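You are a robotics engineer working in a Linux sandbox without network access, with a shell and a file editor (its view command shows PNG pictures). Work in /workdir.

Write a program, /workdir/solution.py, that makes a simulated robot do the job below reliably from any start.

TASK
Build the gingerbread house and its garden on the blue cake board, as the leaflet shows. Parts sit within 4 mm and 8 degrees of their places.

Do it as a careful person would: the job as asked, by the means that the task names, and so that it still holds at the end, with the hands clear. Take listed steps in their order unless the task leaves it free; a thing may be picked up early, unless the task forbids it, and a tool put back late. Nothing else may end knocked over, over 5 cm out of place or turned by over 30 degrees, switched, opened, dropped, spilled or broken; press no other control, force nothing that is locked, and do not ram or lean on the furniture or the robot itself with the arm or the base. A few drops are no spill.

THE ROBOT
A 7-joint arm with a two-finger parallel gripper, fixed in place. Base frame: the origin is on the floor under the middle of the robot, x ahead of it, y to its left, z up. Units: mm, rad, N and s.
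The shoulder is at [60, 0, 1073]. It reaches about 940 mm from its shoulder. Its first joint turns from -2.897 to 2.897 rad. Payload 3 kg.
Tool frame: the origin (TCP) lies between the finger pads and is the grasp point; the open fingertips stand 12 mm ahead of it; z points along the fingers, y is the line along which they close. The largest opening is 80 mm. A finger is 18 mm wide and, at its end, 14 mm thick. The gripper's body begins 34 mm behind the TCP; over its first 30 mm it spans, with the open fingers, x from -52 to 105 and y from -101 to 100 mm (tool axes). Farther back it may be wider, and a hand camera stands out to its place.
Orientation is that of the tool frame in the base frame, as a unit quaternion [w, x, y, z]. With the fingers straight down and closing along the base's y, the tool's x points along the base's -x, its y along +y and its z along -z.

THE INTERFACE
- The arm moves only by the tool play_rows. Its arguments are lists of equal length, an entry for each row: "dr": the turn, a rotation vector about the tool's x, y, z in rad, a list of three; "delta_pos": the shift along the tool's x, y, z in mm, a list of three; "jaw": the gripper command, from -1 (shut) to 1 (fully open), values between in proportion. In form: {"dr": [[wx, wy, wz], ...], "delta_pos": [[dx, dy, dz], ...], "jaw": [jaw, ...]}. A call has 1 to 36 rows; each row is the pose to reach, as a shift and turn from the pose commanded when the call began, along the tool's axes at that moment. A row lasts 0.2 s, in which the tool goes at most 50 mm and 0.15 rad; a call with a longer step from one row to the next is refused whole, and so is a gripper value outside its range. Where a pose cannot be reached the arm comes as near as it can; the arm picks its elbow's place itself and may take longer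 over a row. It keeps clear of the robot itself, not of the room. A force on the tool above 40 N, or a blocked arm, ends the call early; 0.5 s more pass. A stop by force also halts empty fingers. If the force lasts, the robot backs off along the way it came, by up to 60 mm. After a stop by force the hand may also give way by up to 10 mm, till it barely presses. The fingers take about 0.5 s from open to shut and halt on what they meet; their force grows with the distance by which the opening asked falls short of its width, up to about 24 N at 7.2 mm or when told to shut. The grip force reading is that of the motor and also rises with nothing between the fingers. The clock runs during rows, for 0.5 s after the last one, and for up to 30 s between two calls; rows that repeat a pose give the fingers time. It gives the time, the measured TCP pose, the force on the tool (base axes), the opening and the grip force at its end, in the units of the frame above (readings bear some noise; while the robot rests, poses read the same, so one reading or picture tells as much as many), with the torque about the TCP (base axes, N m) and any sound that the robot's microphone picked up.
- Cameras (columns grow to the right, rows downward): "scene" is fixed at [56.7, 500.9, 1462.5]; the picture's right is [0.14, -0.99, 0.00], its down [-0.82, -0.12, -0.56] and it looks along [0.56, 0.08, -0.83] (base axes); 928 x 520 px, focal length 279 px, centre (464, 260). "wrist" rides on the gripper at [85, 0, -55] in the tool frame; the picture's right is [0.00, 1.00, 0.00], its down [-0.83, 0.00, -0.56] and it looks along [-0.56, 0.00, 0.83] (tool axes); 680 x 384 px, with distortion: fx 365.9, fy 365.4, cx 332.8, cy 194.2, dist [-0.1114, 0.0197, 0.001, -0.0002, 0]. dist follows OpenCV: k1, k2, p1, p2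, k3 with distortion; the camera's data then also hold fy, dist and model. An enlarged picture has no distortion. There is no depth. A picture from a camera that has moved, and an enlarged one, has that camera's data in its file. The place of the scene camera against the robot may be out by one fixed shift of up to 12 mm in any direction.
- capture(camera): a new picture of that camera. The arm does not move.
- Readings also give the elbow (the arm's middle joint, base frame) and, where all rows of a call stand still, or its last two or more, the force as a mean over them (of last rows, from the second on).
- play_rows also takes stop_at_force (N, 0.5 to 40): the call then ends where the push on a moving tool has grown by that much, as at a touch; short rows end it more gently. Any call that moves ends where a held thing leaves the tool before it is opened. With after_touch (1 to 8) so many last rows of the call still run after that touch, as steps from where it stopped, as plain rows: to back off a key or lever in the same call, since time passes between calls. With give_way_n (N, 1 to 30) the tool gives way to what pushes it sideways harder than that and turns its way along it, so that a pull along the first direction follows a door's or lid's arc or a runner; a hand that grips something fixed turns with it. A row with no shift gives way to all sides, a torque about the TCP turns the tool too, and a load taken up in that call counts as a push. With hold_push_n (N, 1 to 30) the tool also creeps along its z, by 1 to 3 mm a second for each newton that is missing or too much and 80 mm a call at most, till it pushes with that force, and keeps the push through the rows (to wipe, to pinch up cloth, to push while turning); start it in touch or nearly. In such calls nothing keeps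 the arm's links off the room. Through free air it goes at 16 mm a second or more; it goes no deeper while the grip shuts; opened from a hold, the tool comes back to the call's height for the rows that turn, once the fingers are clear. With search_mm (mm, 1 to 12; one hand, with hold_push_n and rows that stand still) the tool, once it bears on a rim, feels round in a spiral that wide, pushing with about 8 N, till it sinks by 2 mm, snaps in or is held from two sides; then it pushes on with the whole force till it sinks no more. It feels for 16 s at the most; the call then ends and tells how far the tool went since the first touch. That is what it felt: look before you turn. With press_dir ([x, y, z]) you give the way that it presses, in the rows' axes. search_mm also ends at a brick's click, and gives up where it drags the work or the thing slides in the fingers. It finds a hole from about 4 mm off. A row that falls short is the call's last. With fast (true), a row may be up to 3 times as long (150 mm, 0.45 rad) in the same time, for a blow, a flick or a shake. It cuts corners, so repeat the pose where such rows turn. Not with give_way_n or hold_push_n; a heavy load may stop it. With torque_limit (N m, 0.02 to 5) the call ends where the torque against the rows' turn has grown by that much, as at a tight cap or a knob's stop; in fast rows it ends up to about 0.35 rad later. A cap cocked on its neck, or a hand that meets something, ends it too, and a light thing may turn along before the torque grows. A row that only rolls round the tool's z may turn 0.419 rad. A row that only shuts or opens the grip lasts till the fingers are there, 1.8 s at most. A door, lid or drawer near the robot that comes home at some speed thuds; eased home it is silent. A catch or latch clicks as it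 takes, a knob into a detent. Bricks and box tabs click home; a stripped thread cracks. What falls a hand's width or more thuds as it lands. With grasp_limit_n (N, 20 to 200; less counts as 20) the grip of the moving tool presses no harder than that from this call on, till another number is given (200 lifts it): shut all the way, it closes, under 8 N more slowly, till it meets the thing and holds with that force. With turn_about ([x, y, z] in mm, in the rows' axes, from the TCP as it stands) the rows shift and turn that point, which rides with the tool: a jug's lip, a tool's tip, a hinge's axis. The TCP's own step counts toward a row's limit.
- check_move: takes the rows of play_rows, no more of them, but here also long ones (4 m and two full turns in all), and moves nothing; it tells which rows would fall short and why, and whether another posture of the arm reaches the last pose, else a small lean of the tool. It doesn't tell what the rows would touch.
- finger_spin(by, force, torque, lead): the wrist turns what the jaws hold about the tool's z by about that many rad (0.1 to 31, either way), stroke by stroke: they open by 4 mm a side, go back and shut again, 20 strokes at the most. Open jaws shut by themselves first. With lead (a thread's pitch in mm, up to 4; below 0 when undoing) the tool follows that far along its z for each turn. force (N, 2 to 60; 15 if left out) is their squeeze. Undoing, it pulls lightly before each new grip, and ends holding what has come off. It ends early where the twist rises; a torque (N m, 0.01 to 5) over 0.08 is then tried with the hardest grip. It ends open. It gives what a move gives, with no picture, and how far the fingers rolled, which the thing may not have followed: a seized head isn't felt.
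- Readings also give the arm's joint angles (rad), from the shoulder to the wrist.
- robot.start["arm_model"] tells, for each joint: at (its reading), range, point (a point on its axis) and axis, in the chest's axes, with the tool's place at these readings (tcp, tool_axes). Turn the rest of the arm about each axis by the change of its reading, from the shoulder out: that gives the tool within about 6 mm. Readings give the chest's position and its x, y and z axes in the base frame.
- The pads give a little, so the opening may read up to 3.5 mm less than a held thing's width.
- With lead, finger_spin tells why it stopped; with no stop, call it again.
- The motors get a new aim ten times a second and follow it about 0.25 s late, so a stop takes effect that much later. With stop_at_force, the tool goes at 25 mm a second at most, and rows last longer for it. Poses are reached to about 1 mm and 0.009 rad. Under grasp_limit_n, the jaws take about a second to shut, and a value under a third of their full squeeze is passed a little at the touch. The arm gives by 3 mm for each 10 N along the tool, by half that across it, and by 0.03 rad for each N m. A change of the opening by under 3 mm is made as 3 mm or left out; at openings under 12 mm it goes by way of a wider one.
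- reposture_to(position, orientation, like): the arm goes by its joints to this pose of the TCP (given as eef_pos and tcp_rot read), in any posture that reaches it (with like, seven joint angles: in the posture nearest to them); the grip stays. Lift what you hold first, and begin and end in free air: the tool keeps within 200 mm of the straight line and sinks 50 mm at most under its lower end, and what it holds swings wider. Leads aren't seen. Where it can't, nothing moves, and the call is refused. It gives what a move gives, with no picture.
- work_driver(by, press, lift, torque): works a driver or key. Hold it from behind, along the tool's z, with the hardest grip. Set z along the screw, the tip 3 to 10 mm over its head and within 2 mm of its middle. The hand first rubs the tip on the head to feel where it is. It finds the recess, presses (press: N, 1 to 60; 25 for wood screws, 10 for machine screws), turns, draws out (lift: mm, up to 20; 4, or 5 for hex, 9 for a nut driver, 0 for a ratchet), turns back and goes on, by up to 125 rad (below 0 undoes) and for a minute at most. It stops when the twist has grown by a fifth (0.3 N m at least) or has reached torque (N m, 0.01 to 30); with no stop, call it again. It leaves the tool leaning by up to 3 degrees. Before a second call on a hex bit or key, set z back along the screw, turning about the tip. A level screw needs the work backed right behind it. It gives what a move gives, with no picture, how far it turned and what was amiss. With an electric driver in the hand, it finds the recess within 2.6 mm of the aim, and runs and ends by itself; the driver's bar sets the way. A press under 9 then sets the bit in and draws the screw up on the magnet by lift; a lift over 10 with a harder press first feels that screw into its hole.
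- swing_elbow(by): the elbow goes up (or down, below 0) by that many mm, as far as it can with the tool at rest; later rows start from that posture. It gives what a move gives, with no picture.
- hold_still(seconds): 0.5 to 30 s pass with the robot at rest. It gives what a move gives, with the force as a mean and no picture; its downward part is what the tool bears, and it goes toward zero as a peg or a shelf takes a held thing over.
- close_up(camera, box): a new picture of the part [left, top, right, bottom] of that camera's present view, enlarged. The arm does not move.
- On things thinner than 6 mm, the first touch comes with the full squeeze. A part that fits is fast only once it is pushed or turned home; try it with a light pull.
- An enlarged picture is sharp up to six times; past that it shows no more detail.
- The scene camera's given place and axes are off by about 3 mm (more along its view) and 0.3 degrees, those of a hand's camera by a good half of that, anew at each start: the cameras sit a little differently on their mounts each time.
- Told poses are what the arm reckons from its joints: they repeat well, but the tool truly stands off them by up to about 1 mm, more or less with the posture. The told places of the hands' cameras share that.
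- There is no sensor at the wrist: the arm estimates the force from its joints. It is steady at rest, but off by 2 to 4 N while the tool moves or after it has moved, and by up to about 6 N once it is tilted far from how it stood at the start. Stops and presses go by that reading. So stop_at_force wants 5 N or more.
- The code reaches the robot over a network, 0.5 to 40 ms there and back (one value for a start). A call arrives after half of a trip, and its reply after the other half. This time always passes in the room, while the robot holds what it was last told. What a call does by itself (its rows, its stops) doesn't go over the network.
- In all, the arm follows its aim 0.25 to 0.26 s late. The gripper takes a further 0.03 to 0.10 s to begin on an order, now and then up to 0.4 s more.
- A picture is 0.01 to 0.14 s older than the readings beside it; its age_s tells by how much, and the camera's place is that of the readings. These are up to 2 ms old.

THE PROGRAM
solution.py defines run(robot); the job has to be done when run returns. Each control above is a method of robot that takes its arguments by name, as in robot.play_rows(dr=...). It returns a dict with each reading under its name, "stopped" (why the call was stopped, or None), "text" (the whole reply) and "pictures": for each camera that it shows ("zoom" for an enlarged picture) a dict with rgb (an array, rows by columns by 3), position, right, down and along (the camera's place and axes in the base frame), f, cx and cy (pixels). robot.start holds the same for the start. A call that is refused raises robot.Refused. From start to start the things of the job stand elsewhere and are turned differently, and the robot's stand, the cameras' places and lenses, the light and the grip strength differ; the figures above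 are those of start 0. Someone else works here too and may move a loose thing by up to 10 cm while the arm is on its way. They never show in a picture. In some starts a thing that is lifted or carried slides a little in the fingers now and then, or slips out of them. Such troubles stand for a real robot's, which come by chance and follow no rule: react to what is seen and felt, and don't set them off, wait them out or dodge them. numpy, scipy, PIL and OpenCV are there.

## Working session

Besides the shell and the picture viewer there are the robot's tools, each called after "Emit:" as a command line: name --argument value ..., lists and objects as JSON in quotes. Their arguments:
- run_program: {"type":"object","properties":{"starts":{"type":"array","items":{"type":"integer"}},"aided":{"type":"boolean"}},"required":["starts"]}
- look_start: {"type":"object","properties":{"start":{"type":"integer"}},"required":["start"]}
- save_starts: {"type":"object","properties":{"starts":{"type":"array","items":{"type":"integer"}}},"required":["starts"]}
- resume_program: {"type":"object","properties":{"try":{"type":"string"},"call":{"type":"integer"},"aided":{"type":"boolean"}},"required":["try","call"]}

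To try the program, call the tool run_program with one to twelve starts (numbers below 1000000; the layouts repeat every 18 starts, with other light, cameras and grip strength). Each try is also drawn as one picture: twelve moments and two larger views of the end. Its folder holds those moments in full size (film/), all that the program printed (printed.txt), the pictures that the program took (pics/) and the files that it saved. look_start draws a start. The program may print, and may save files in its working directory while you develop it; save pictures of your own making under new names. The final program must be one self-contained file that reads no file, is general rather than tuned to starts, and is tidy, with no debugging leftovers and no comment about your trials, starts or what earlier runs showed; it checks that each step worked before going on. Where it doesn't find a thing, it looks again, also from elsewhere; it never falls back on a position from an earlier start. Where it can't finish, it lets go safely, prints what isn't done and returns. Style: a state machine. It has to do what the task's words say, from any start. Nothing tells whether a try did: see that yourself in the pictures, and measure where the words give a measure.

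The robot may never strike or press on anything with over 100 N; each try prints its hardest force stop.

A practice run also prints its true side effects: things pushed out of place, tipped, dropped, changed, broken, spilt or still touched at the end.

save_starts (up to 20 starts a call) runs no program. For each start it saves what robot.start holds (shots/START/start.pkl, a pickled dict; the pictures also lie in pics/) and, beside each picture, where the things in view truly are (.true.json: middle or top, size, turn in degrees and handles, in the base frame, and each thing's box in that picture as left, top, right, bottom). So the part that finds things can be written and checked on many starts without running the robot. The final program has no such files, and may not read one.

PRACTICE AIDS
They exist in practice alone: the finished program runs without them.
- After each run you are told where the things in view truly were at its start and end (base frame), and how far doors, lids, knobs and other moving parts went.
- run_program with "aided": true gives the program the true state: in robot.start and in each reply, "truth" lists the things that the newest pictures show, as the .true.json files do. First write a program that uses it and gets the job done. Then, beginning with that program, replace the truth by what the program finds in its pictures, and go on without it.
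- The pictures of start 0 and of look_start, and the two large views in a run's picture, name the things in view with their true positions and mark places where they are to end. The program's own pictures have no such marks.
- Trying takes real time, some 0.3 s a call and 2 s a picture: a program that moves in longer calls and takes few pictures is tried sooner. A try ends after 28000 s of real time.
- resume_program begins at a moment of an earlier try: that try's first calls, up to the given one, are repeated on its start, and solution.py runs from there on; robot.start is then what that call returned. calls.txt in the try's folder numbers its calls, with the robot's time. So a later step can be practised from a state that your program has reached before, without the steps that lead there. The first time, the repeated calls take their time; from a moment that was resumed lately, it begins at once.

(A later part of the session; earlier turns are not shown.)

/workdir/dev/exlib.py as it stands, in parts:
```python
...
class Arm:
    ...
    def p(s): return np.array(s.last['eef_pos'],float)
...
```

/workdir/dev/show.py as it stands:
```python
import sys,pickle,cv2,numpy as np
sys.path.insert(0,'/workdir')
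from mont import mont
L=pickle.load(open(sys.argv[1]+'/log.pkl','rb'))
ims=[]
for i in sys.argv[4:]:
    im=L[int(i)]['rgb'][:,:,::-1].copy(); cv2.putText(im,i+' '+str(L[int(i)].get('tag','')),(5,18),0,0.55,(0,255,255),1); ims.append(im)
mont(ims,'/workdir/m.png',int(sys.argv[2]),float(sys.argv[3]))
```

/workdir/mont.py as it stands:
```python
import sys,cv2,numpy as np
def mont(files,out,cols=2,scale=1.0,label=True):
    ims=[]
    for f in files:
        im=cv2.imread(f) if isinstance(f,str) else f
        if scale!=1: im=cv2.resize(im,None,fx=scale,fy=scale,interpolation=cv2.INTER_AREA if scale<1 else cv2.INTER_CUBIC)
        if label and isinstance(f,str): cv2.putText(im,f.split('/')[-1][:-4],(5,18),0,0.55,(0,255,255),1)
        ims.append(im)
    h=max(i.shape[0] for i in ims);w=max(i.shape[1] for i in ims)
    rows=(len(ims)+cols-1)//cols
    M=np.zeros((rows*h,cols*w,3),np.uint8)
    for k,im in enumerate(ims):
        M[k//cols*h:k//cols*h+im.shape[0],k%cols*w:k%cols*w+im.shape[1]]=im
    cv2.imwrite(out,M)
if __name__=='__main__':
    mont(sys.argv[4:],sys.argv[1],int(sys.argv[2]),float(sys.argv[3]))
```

View /workdir/m.png

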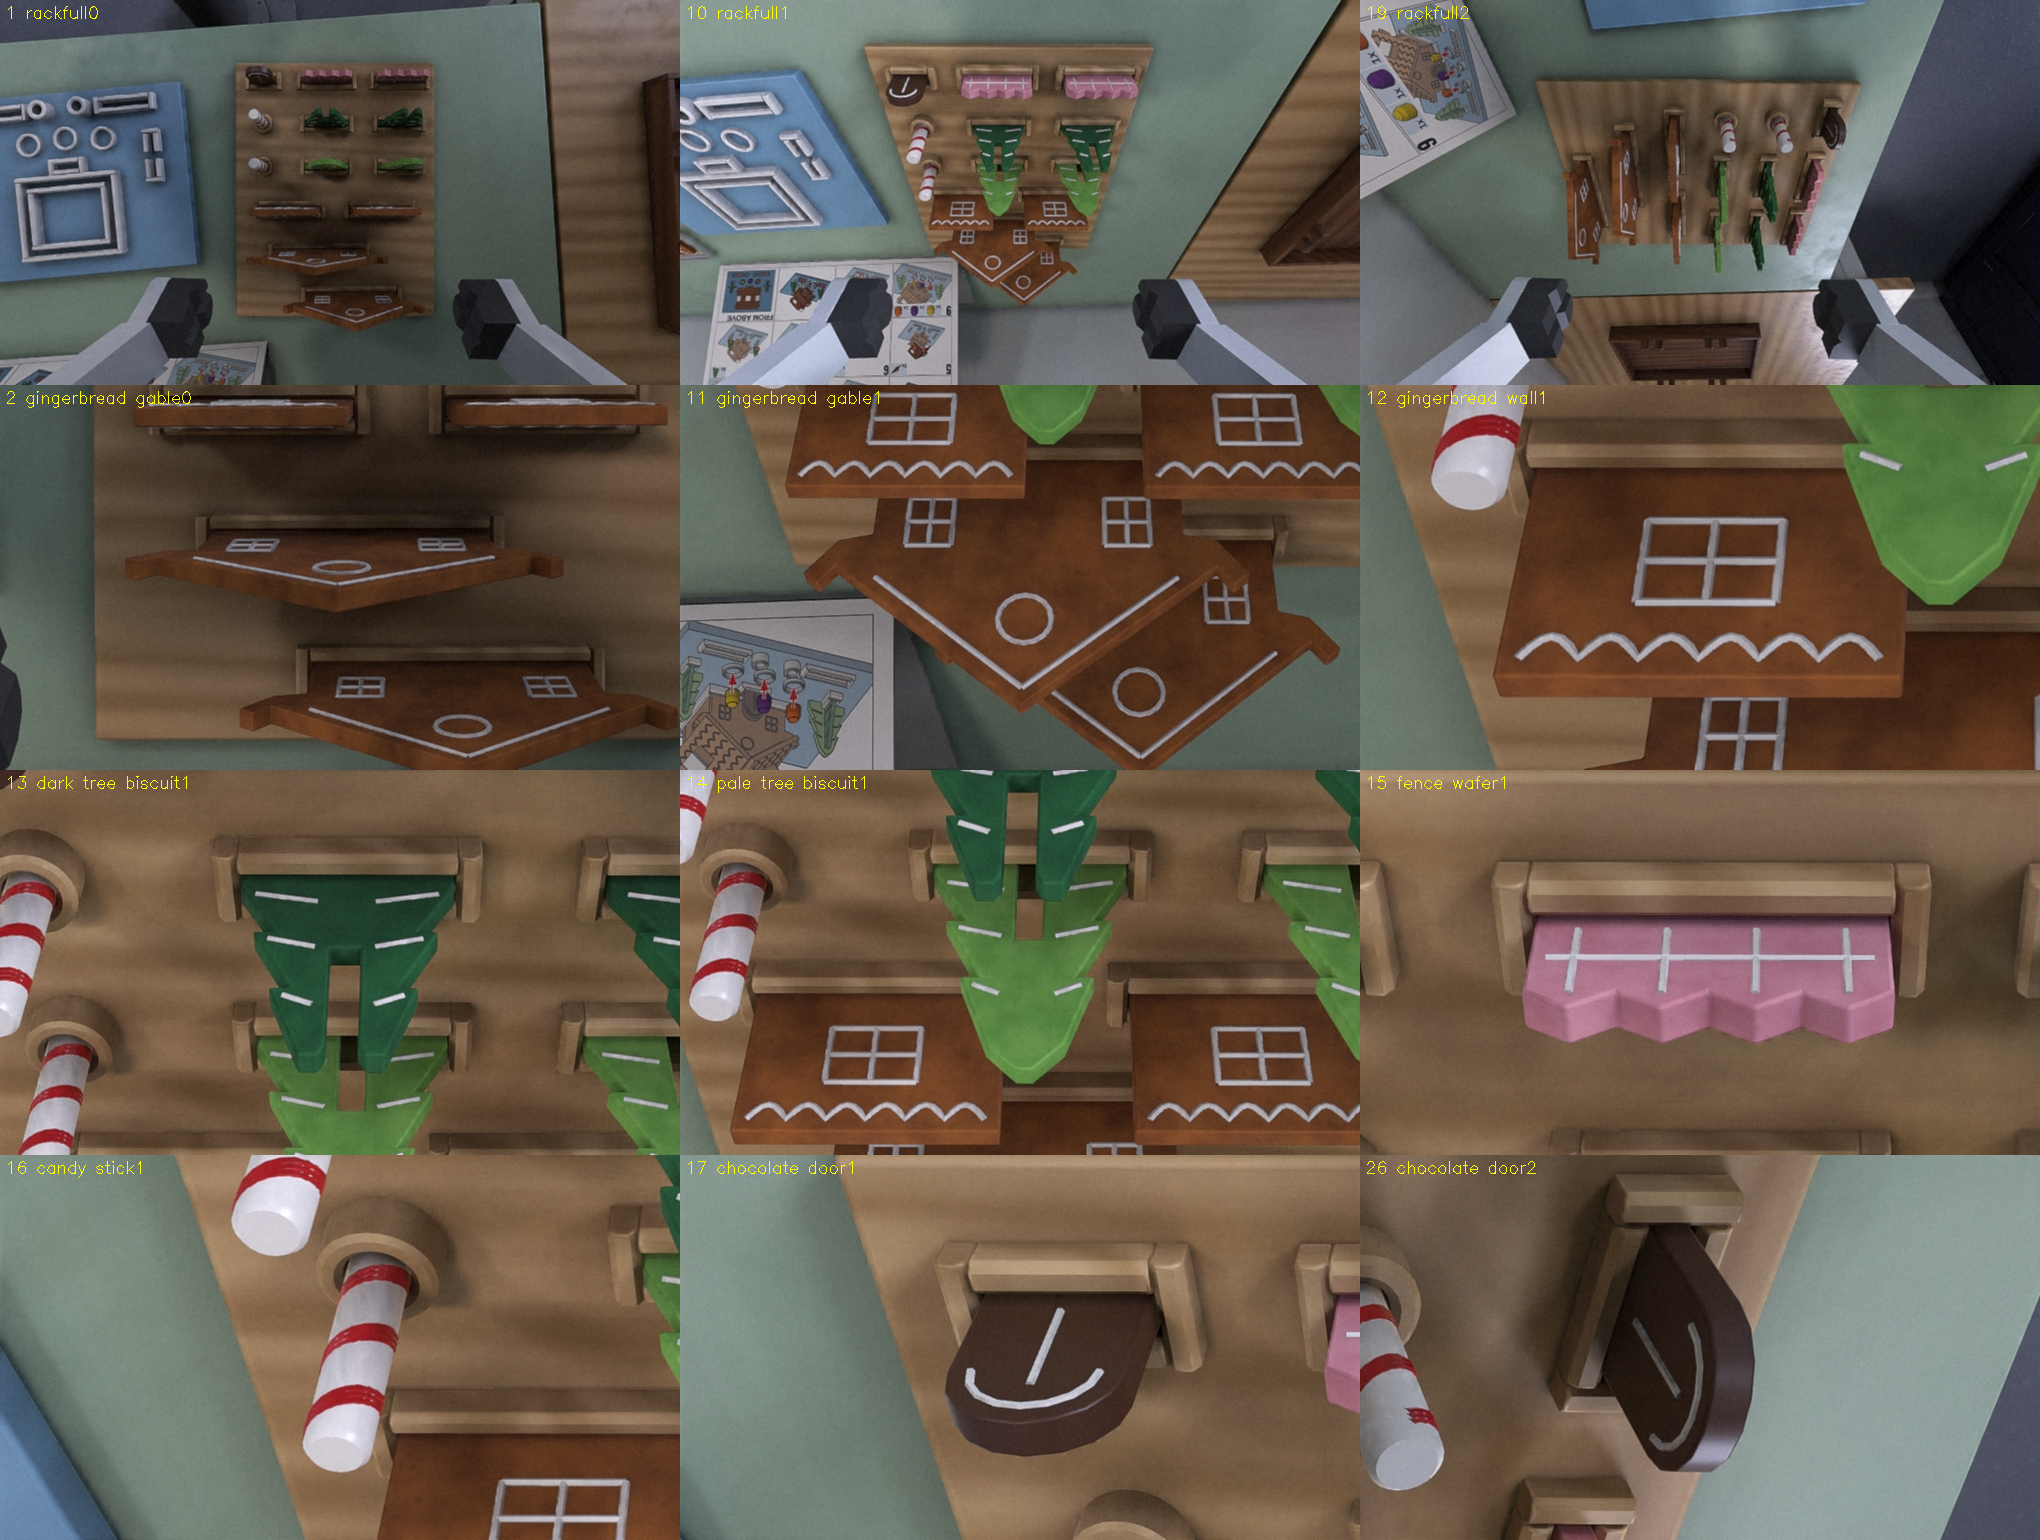

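```bash
cd /workdir; python3 dev/show.py runs/004_start4 3 1 28 29 30 35 36 37 42 43 44 38 39 45
```

```text
(no output)
```

View /workdir/m.png

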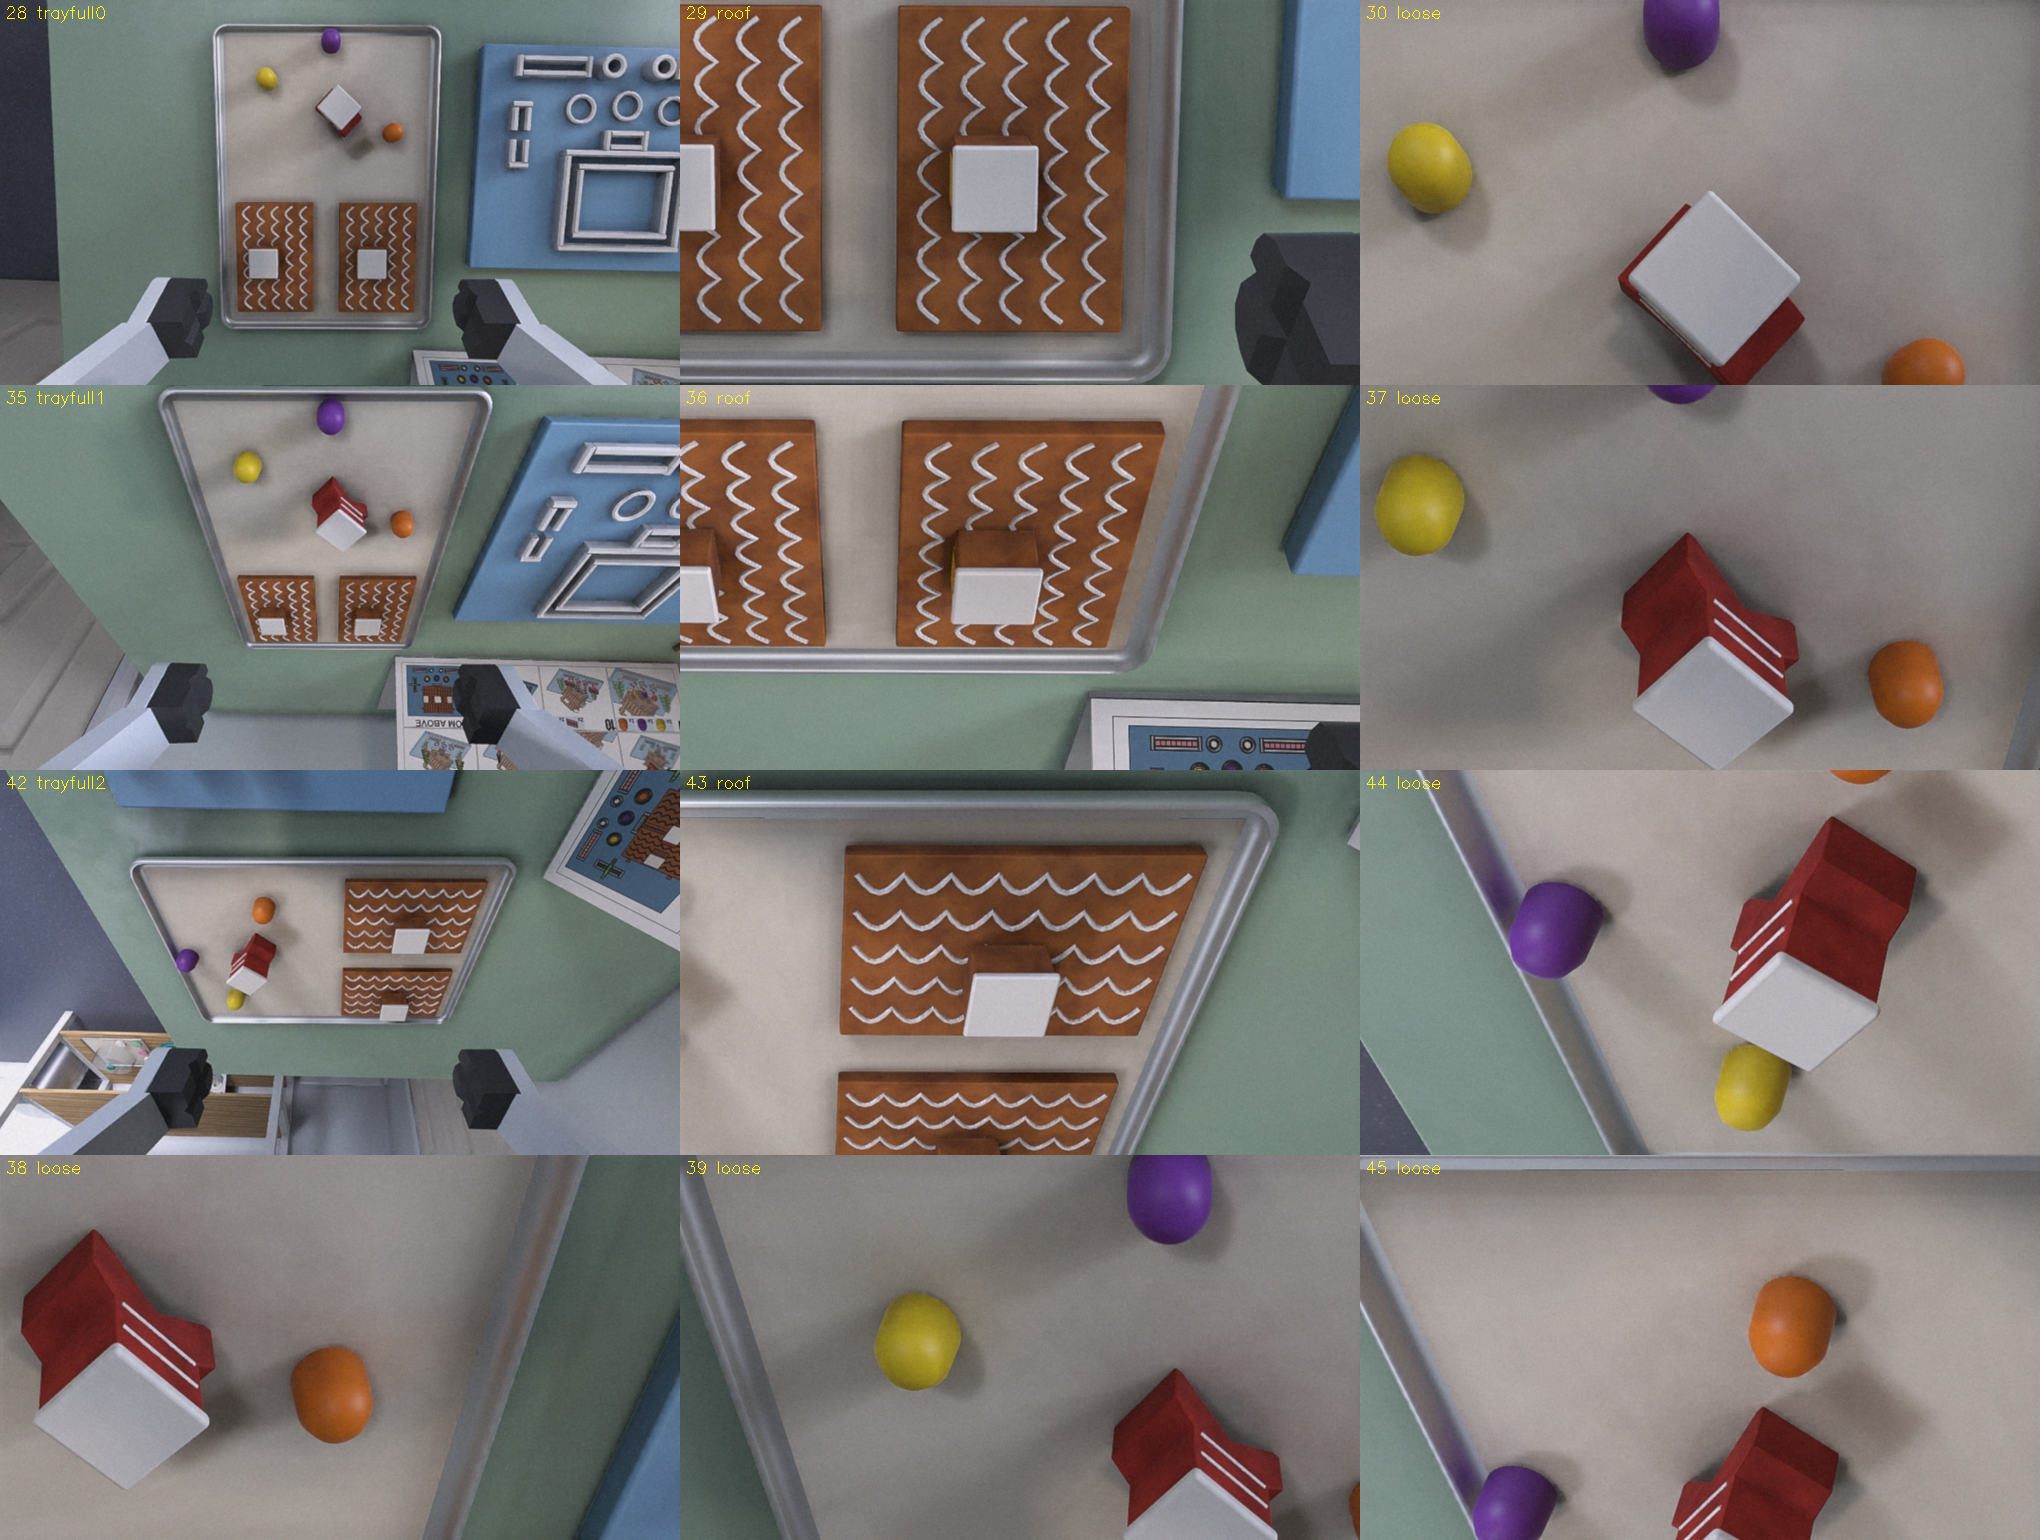

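```bash
cd /workdir; cat > dev/rect.py <<'E'
import numpy as np,cv2,pickle
from scipy.spatial.transform import Rotation as Rot
def Rz(a): return Rot.from_rotvec([0,0,a]).as_matrix()
def proj(p,X):
    d=X-p['position']; z=d@p['along']
    return np.stack([p['cx']+p['f']*(d@p['right'])/z,p['cy']+p['f']*(d@p['down'])/z],-1)
def rect(p,O,U,V,ur,vr,s=5,grid=10,gain=1.3,off=0.5):
    us=np.arange(ur[0],ur[1],1/s); vs=np.arange(vr[1],vr[0],-1/s)
    X=O+us[None,:,None]*U+vs[:,None,None]*V
    uv=(proj(p,X)-off).astype(np.float32)
    im=cv2.remap(p['rgb'][:,:,::-1],uv[...,0],uv[...,1],cv2.INTER_CUBIC)
    im=np.clip(im*gain,0,255).astype(np.uint8); ov=im.copy()
    for u in range(int(np.ceil(ur[0]/grid))*grid,int(ur[1]),grid):
        x=int(round((u-ur[0])*s)); cv2.line(ov,(x,0),(x,9999),(0,255,255),1); cv2.putText(im,str(u),(x+1,10),0,0.35,(0,255,255),1);cv2.putText(ov,str(u),(x+1,10),0,0.35,(0,255,255),1)
    for v in range(int(np.ceil(vr[0]/grid))*grid,int(vr[1]),grid):
        y=int(round((vr[1]-v)*s)); cv2.line(ov,(0,y),(9999,y),(0,255,255),1); cv2.putText(im,str(v),(1,y-1),0,0.35,(0,255,255),1);cv2.putText(ov,str(v),(1,y-1),0,0.35,(0,255,255),1)
    return cv2.addWeighted(im,0.72,ov,0.28,0)
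E
cat > /tmp/a.py <<'E'
import sys; sys.path[:0]=['/workdir','/workdir/dev']
from rect import *; from mont import mont
L=pickle.load(open('runs/003_start4/log.pkl','rb'))
R=Rz(np.radians(-44)); O=np.array([397,374,750.])
a=rect(L[2],O+[0,0,16],R[:,0],R[:,1],(-80,80),(-20,110),6)
b=rect(L[3],O+[0,0,11],R[:,0],R[:,1],(-160,0),(-120,10),6)
mont([a,b],'m.png',2)
E
python3 /tmp/a.py
```

```text
(no output)
```

View /workdir/m.png

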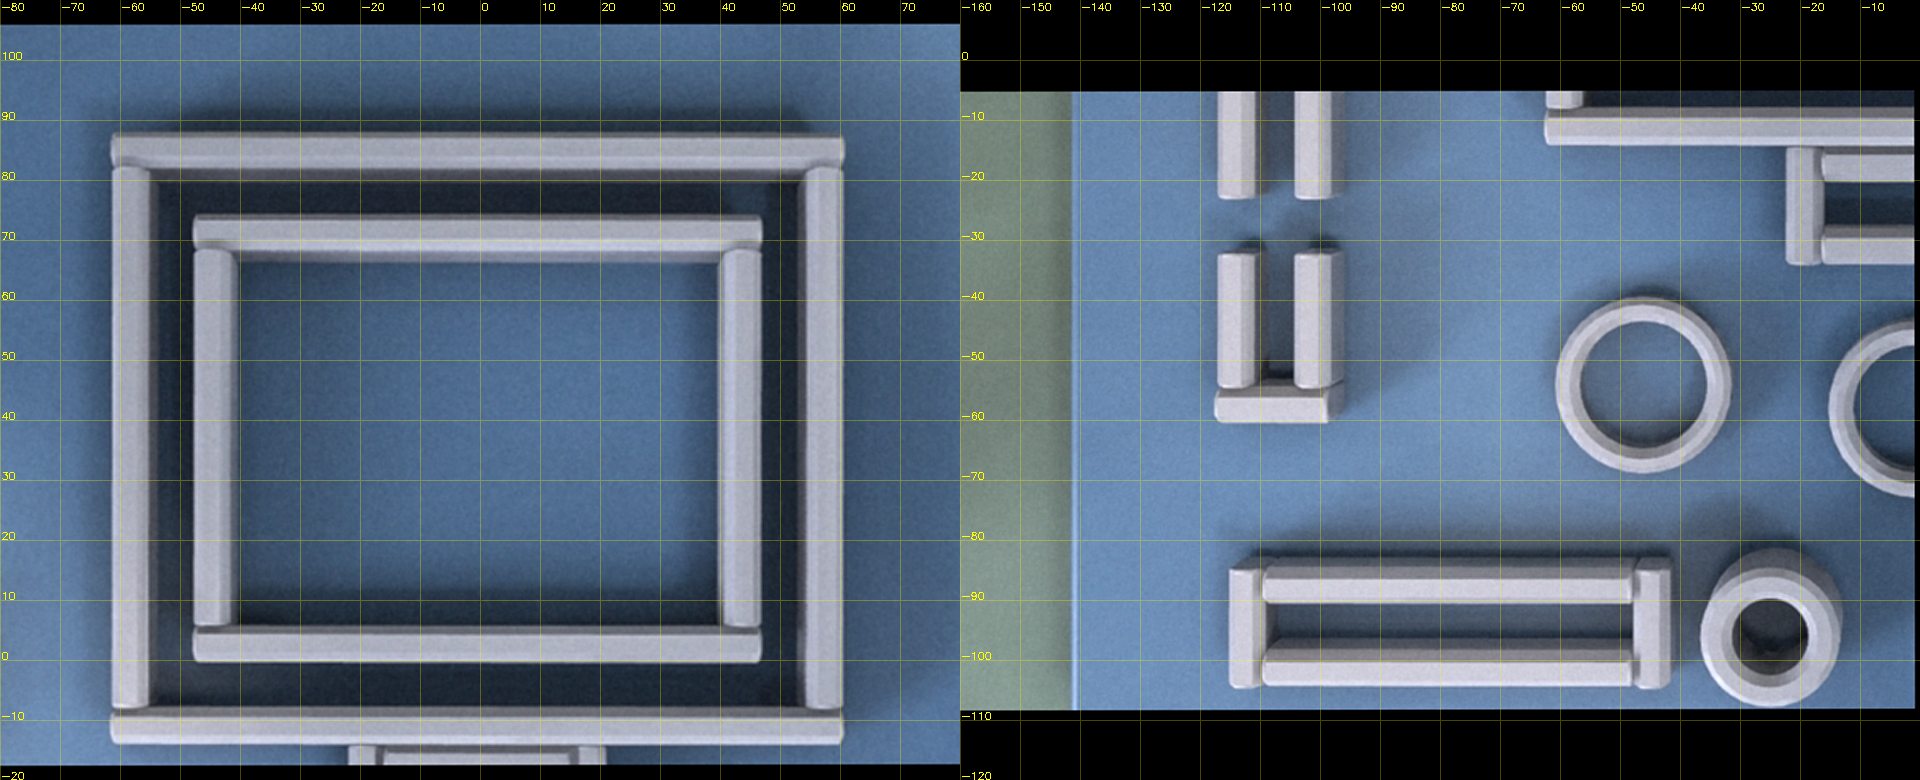

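```bash
cd /workdir; cat > /tmp/a.py <<'E'
import sys; sys.path[:0]=['/workdir','/workdir/dev']
from rect import *; from mont import mont
L=pickle.load(open('runs/004_start4/log.pkl','rb'))
R=Rz(np.radians(-49)); Z=np.array([0,0,1.])
def f(i,c,t,ur,vr,s): return rect(L[i],np.array([c[0],c[1],750.])-R[:,1]*t/2,R[:,0],Z,ur,vr,s,gain=1.5)
g=f(11,(260,662),7,(-90,90),(0,115),6)
w=f(12,(244,600),7,(-45,45),(0,70),8)
d=f(13,(133,566),6,(-32,32),(0,85),8)
p=f(14,(173,600),6,(-32,32),(0,85),8)
fe=f(15,(93,531),7,(-36,36),(0,45),8)
do=f(17,(144,472),7,(-22,22),(0,55),8)
def pad(a,h): return np.vstack([a,np.zeros((h-a.shape[0],a.shape[1],3),np.uint8)])
r1=np.hstack([pad(x,700) for x in (g,w)]); r2=np.hstack([pad(x,700) for x in (d,p,fe,do)])
mont([r1,r2],'m.png',1)
E
python3 /tmp/a.py
```

```text
(no output)
```

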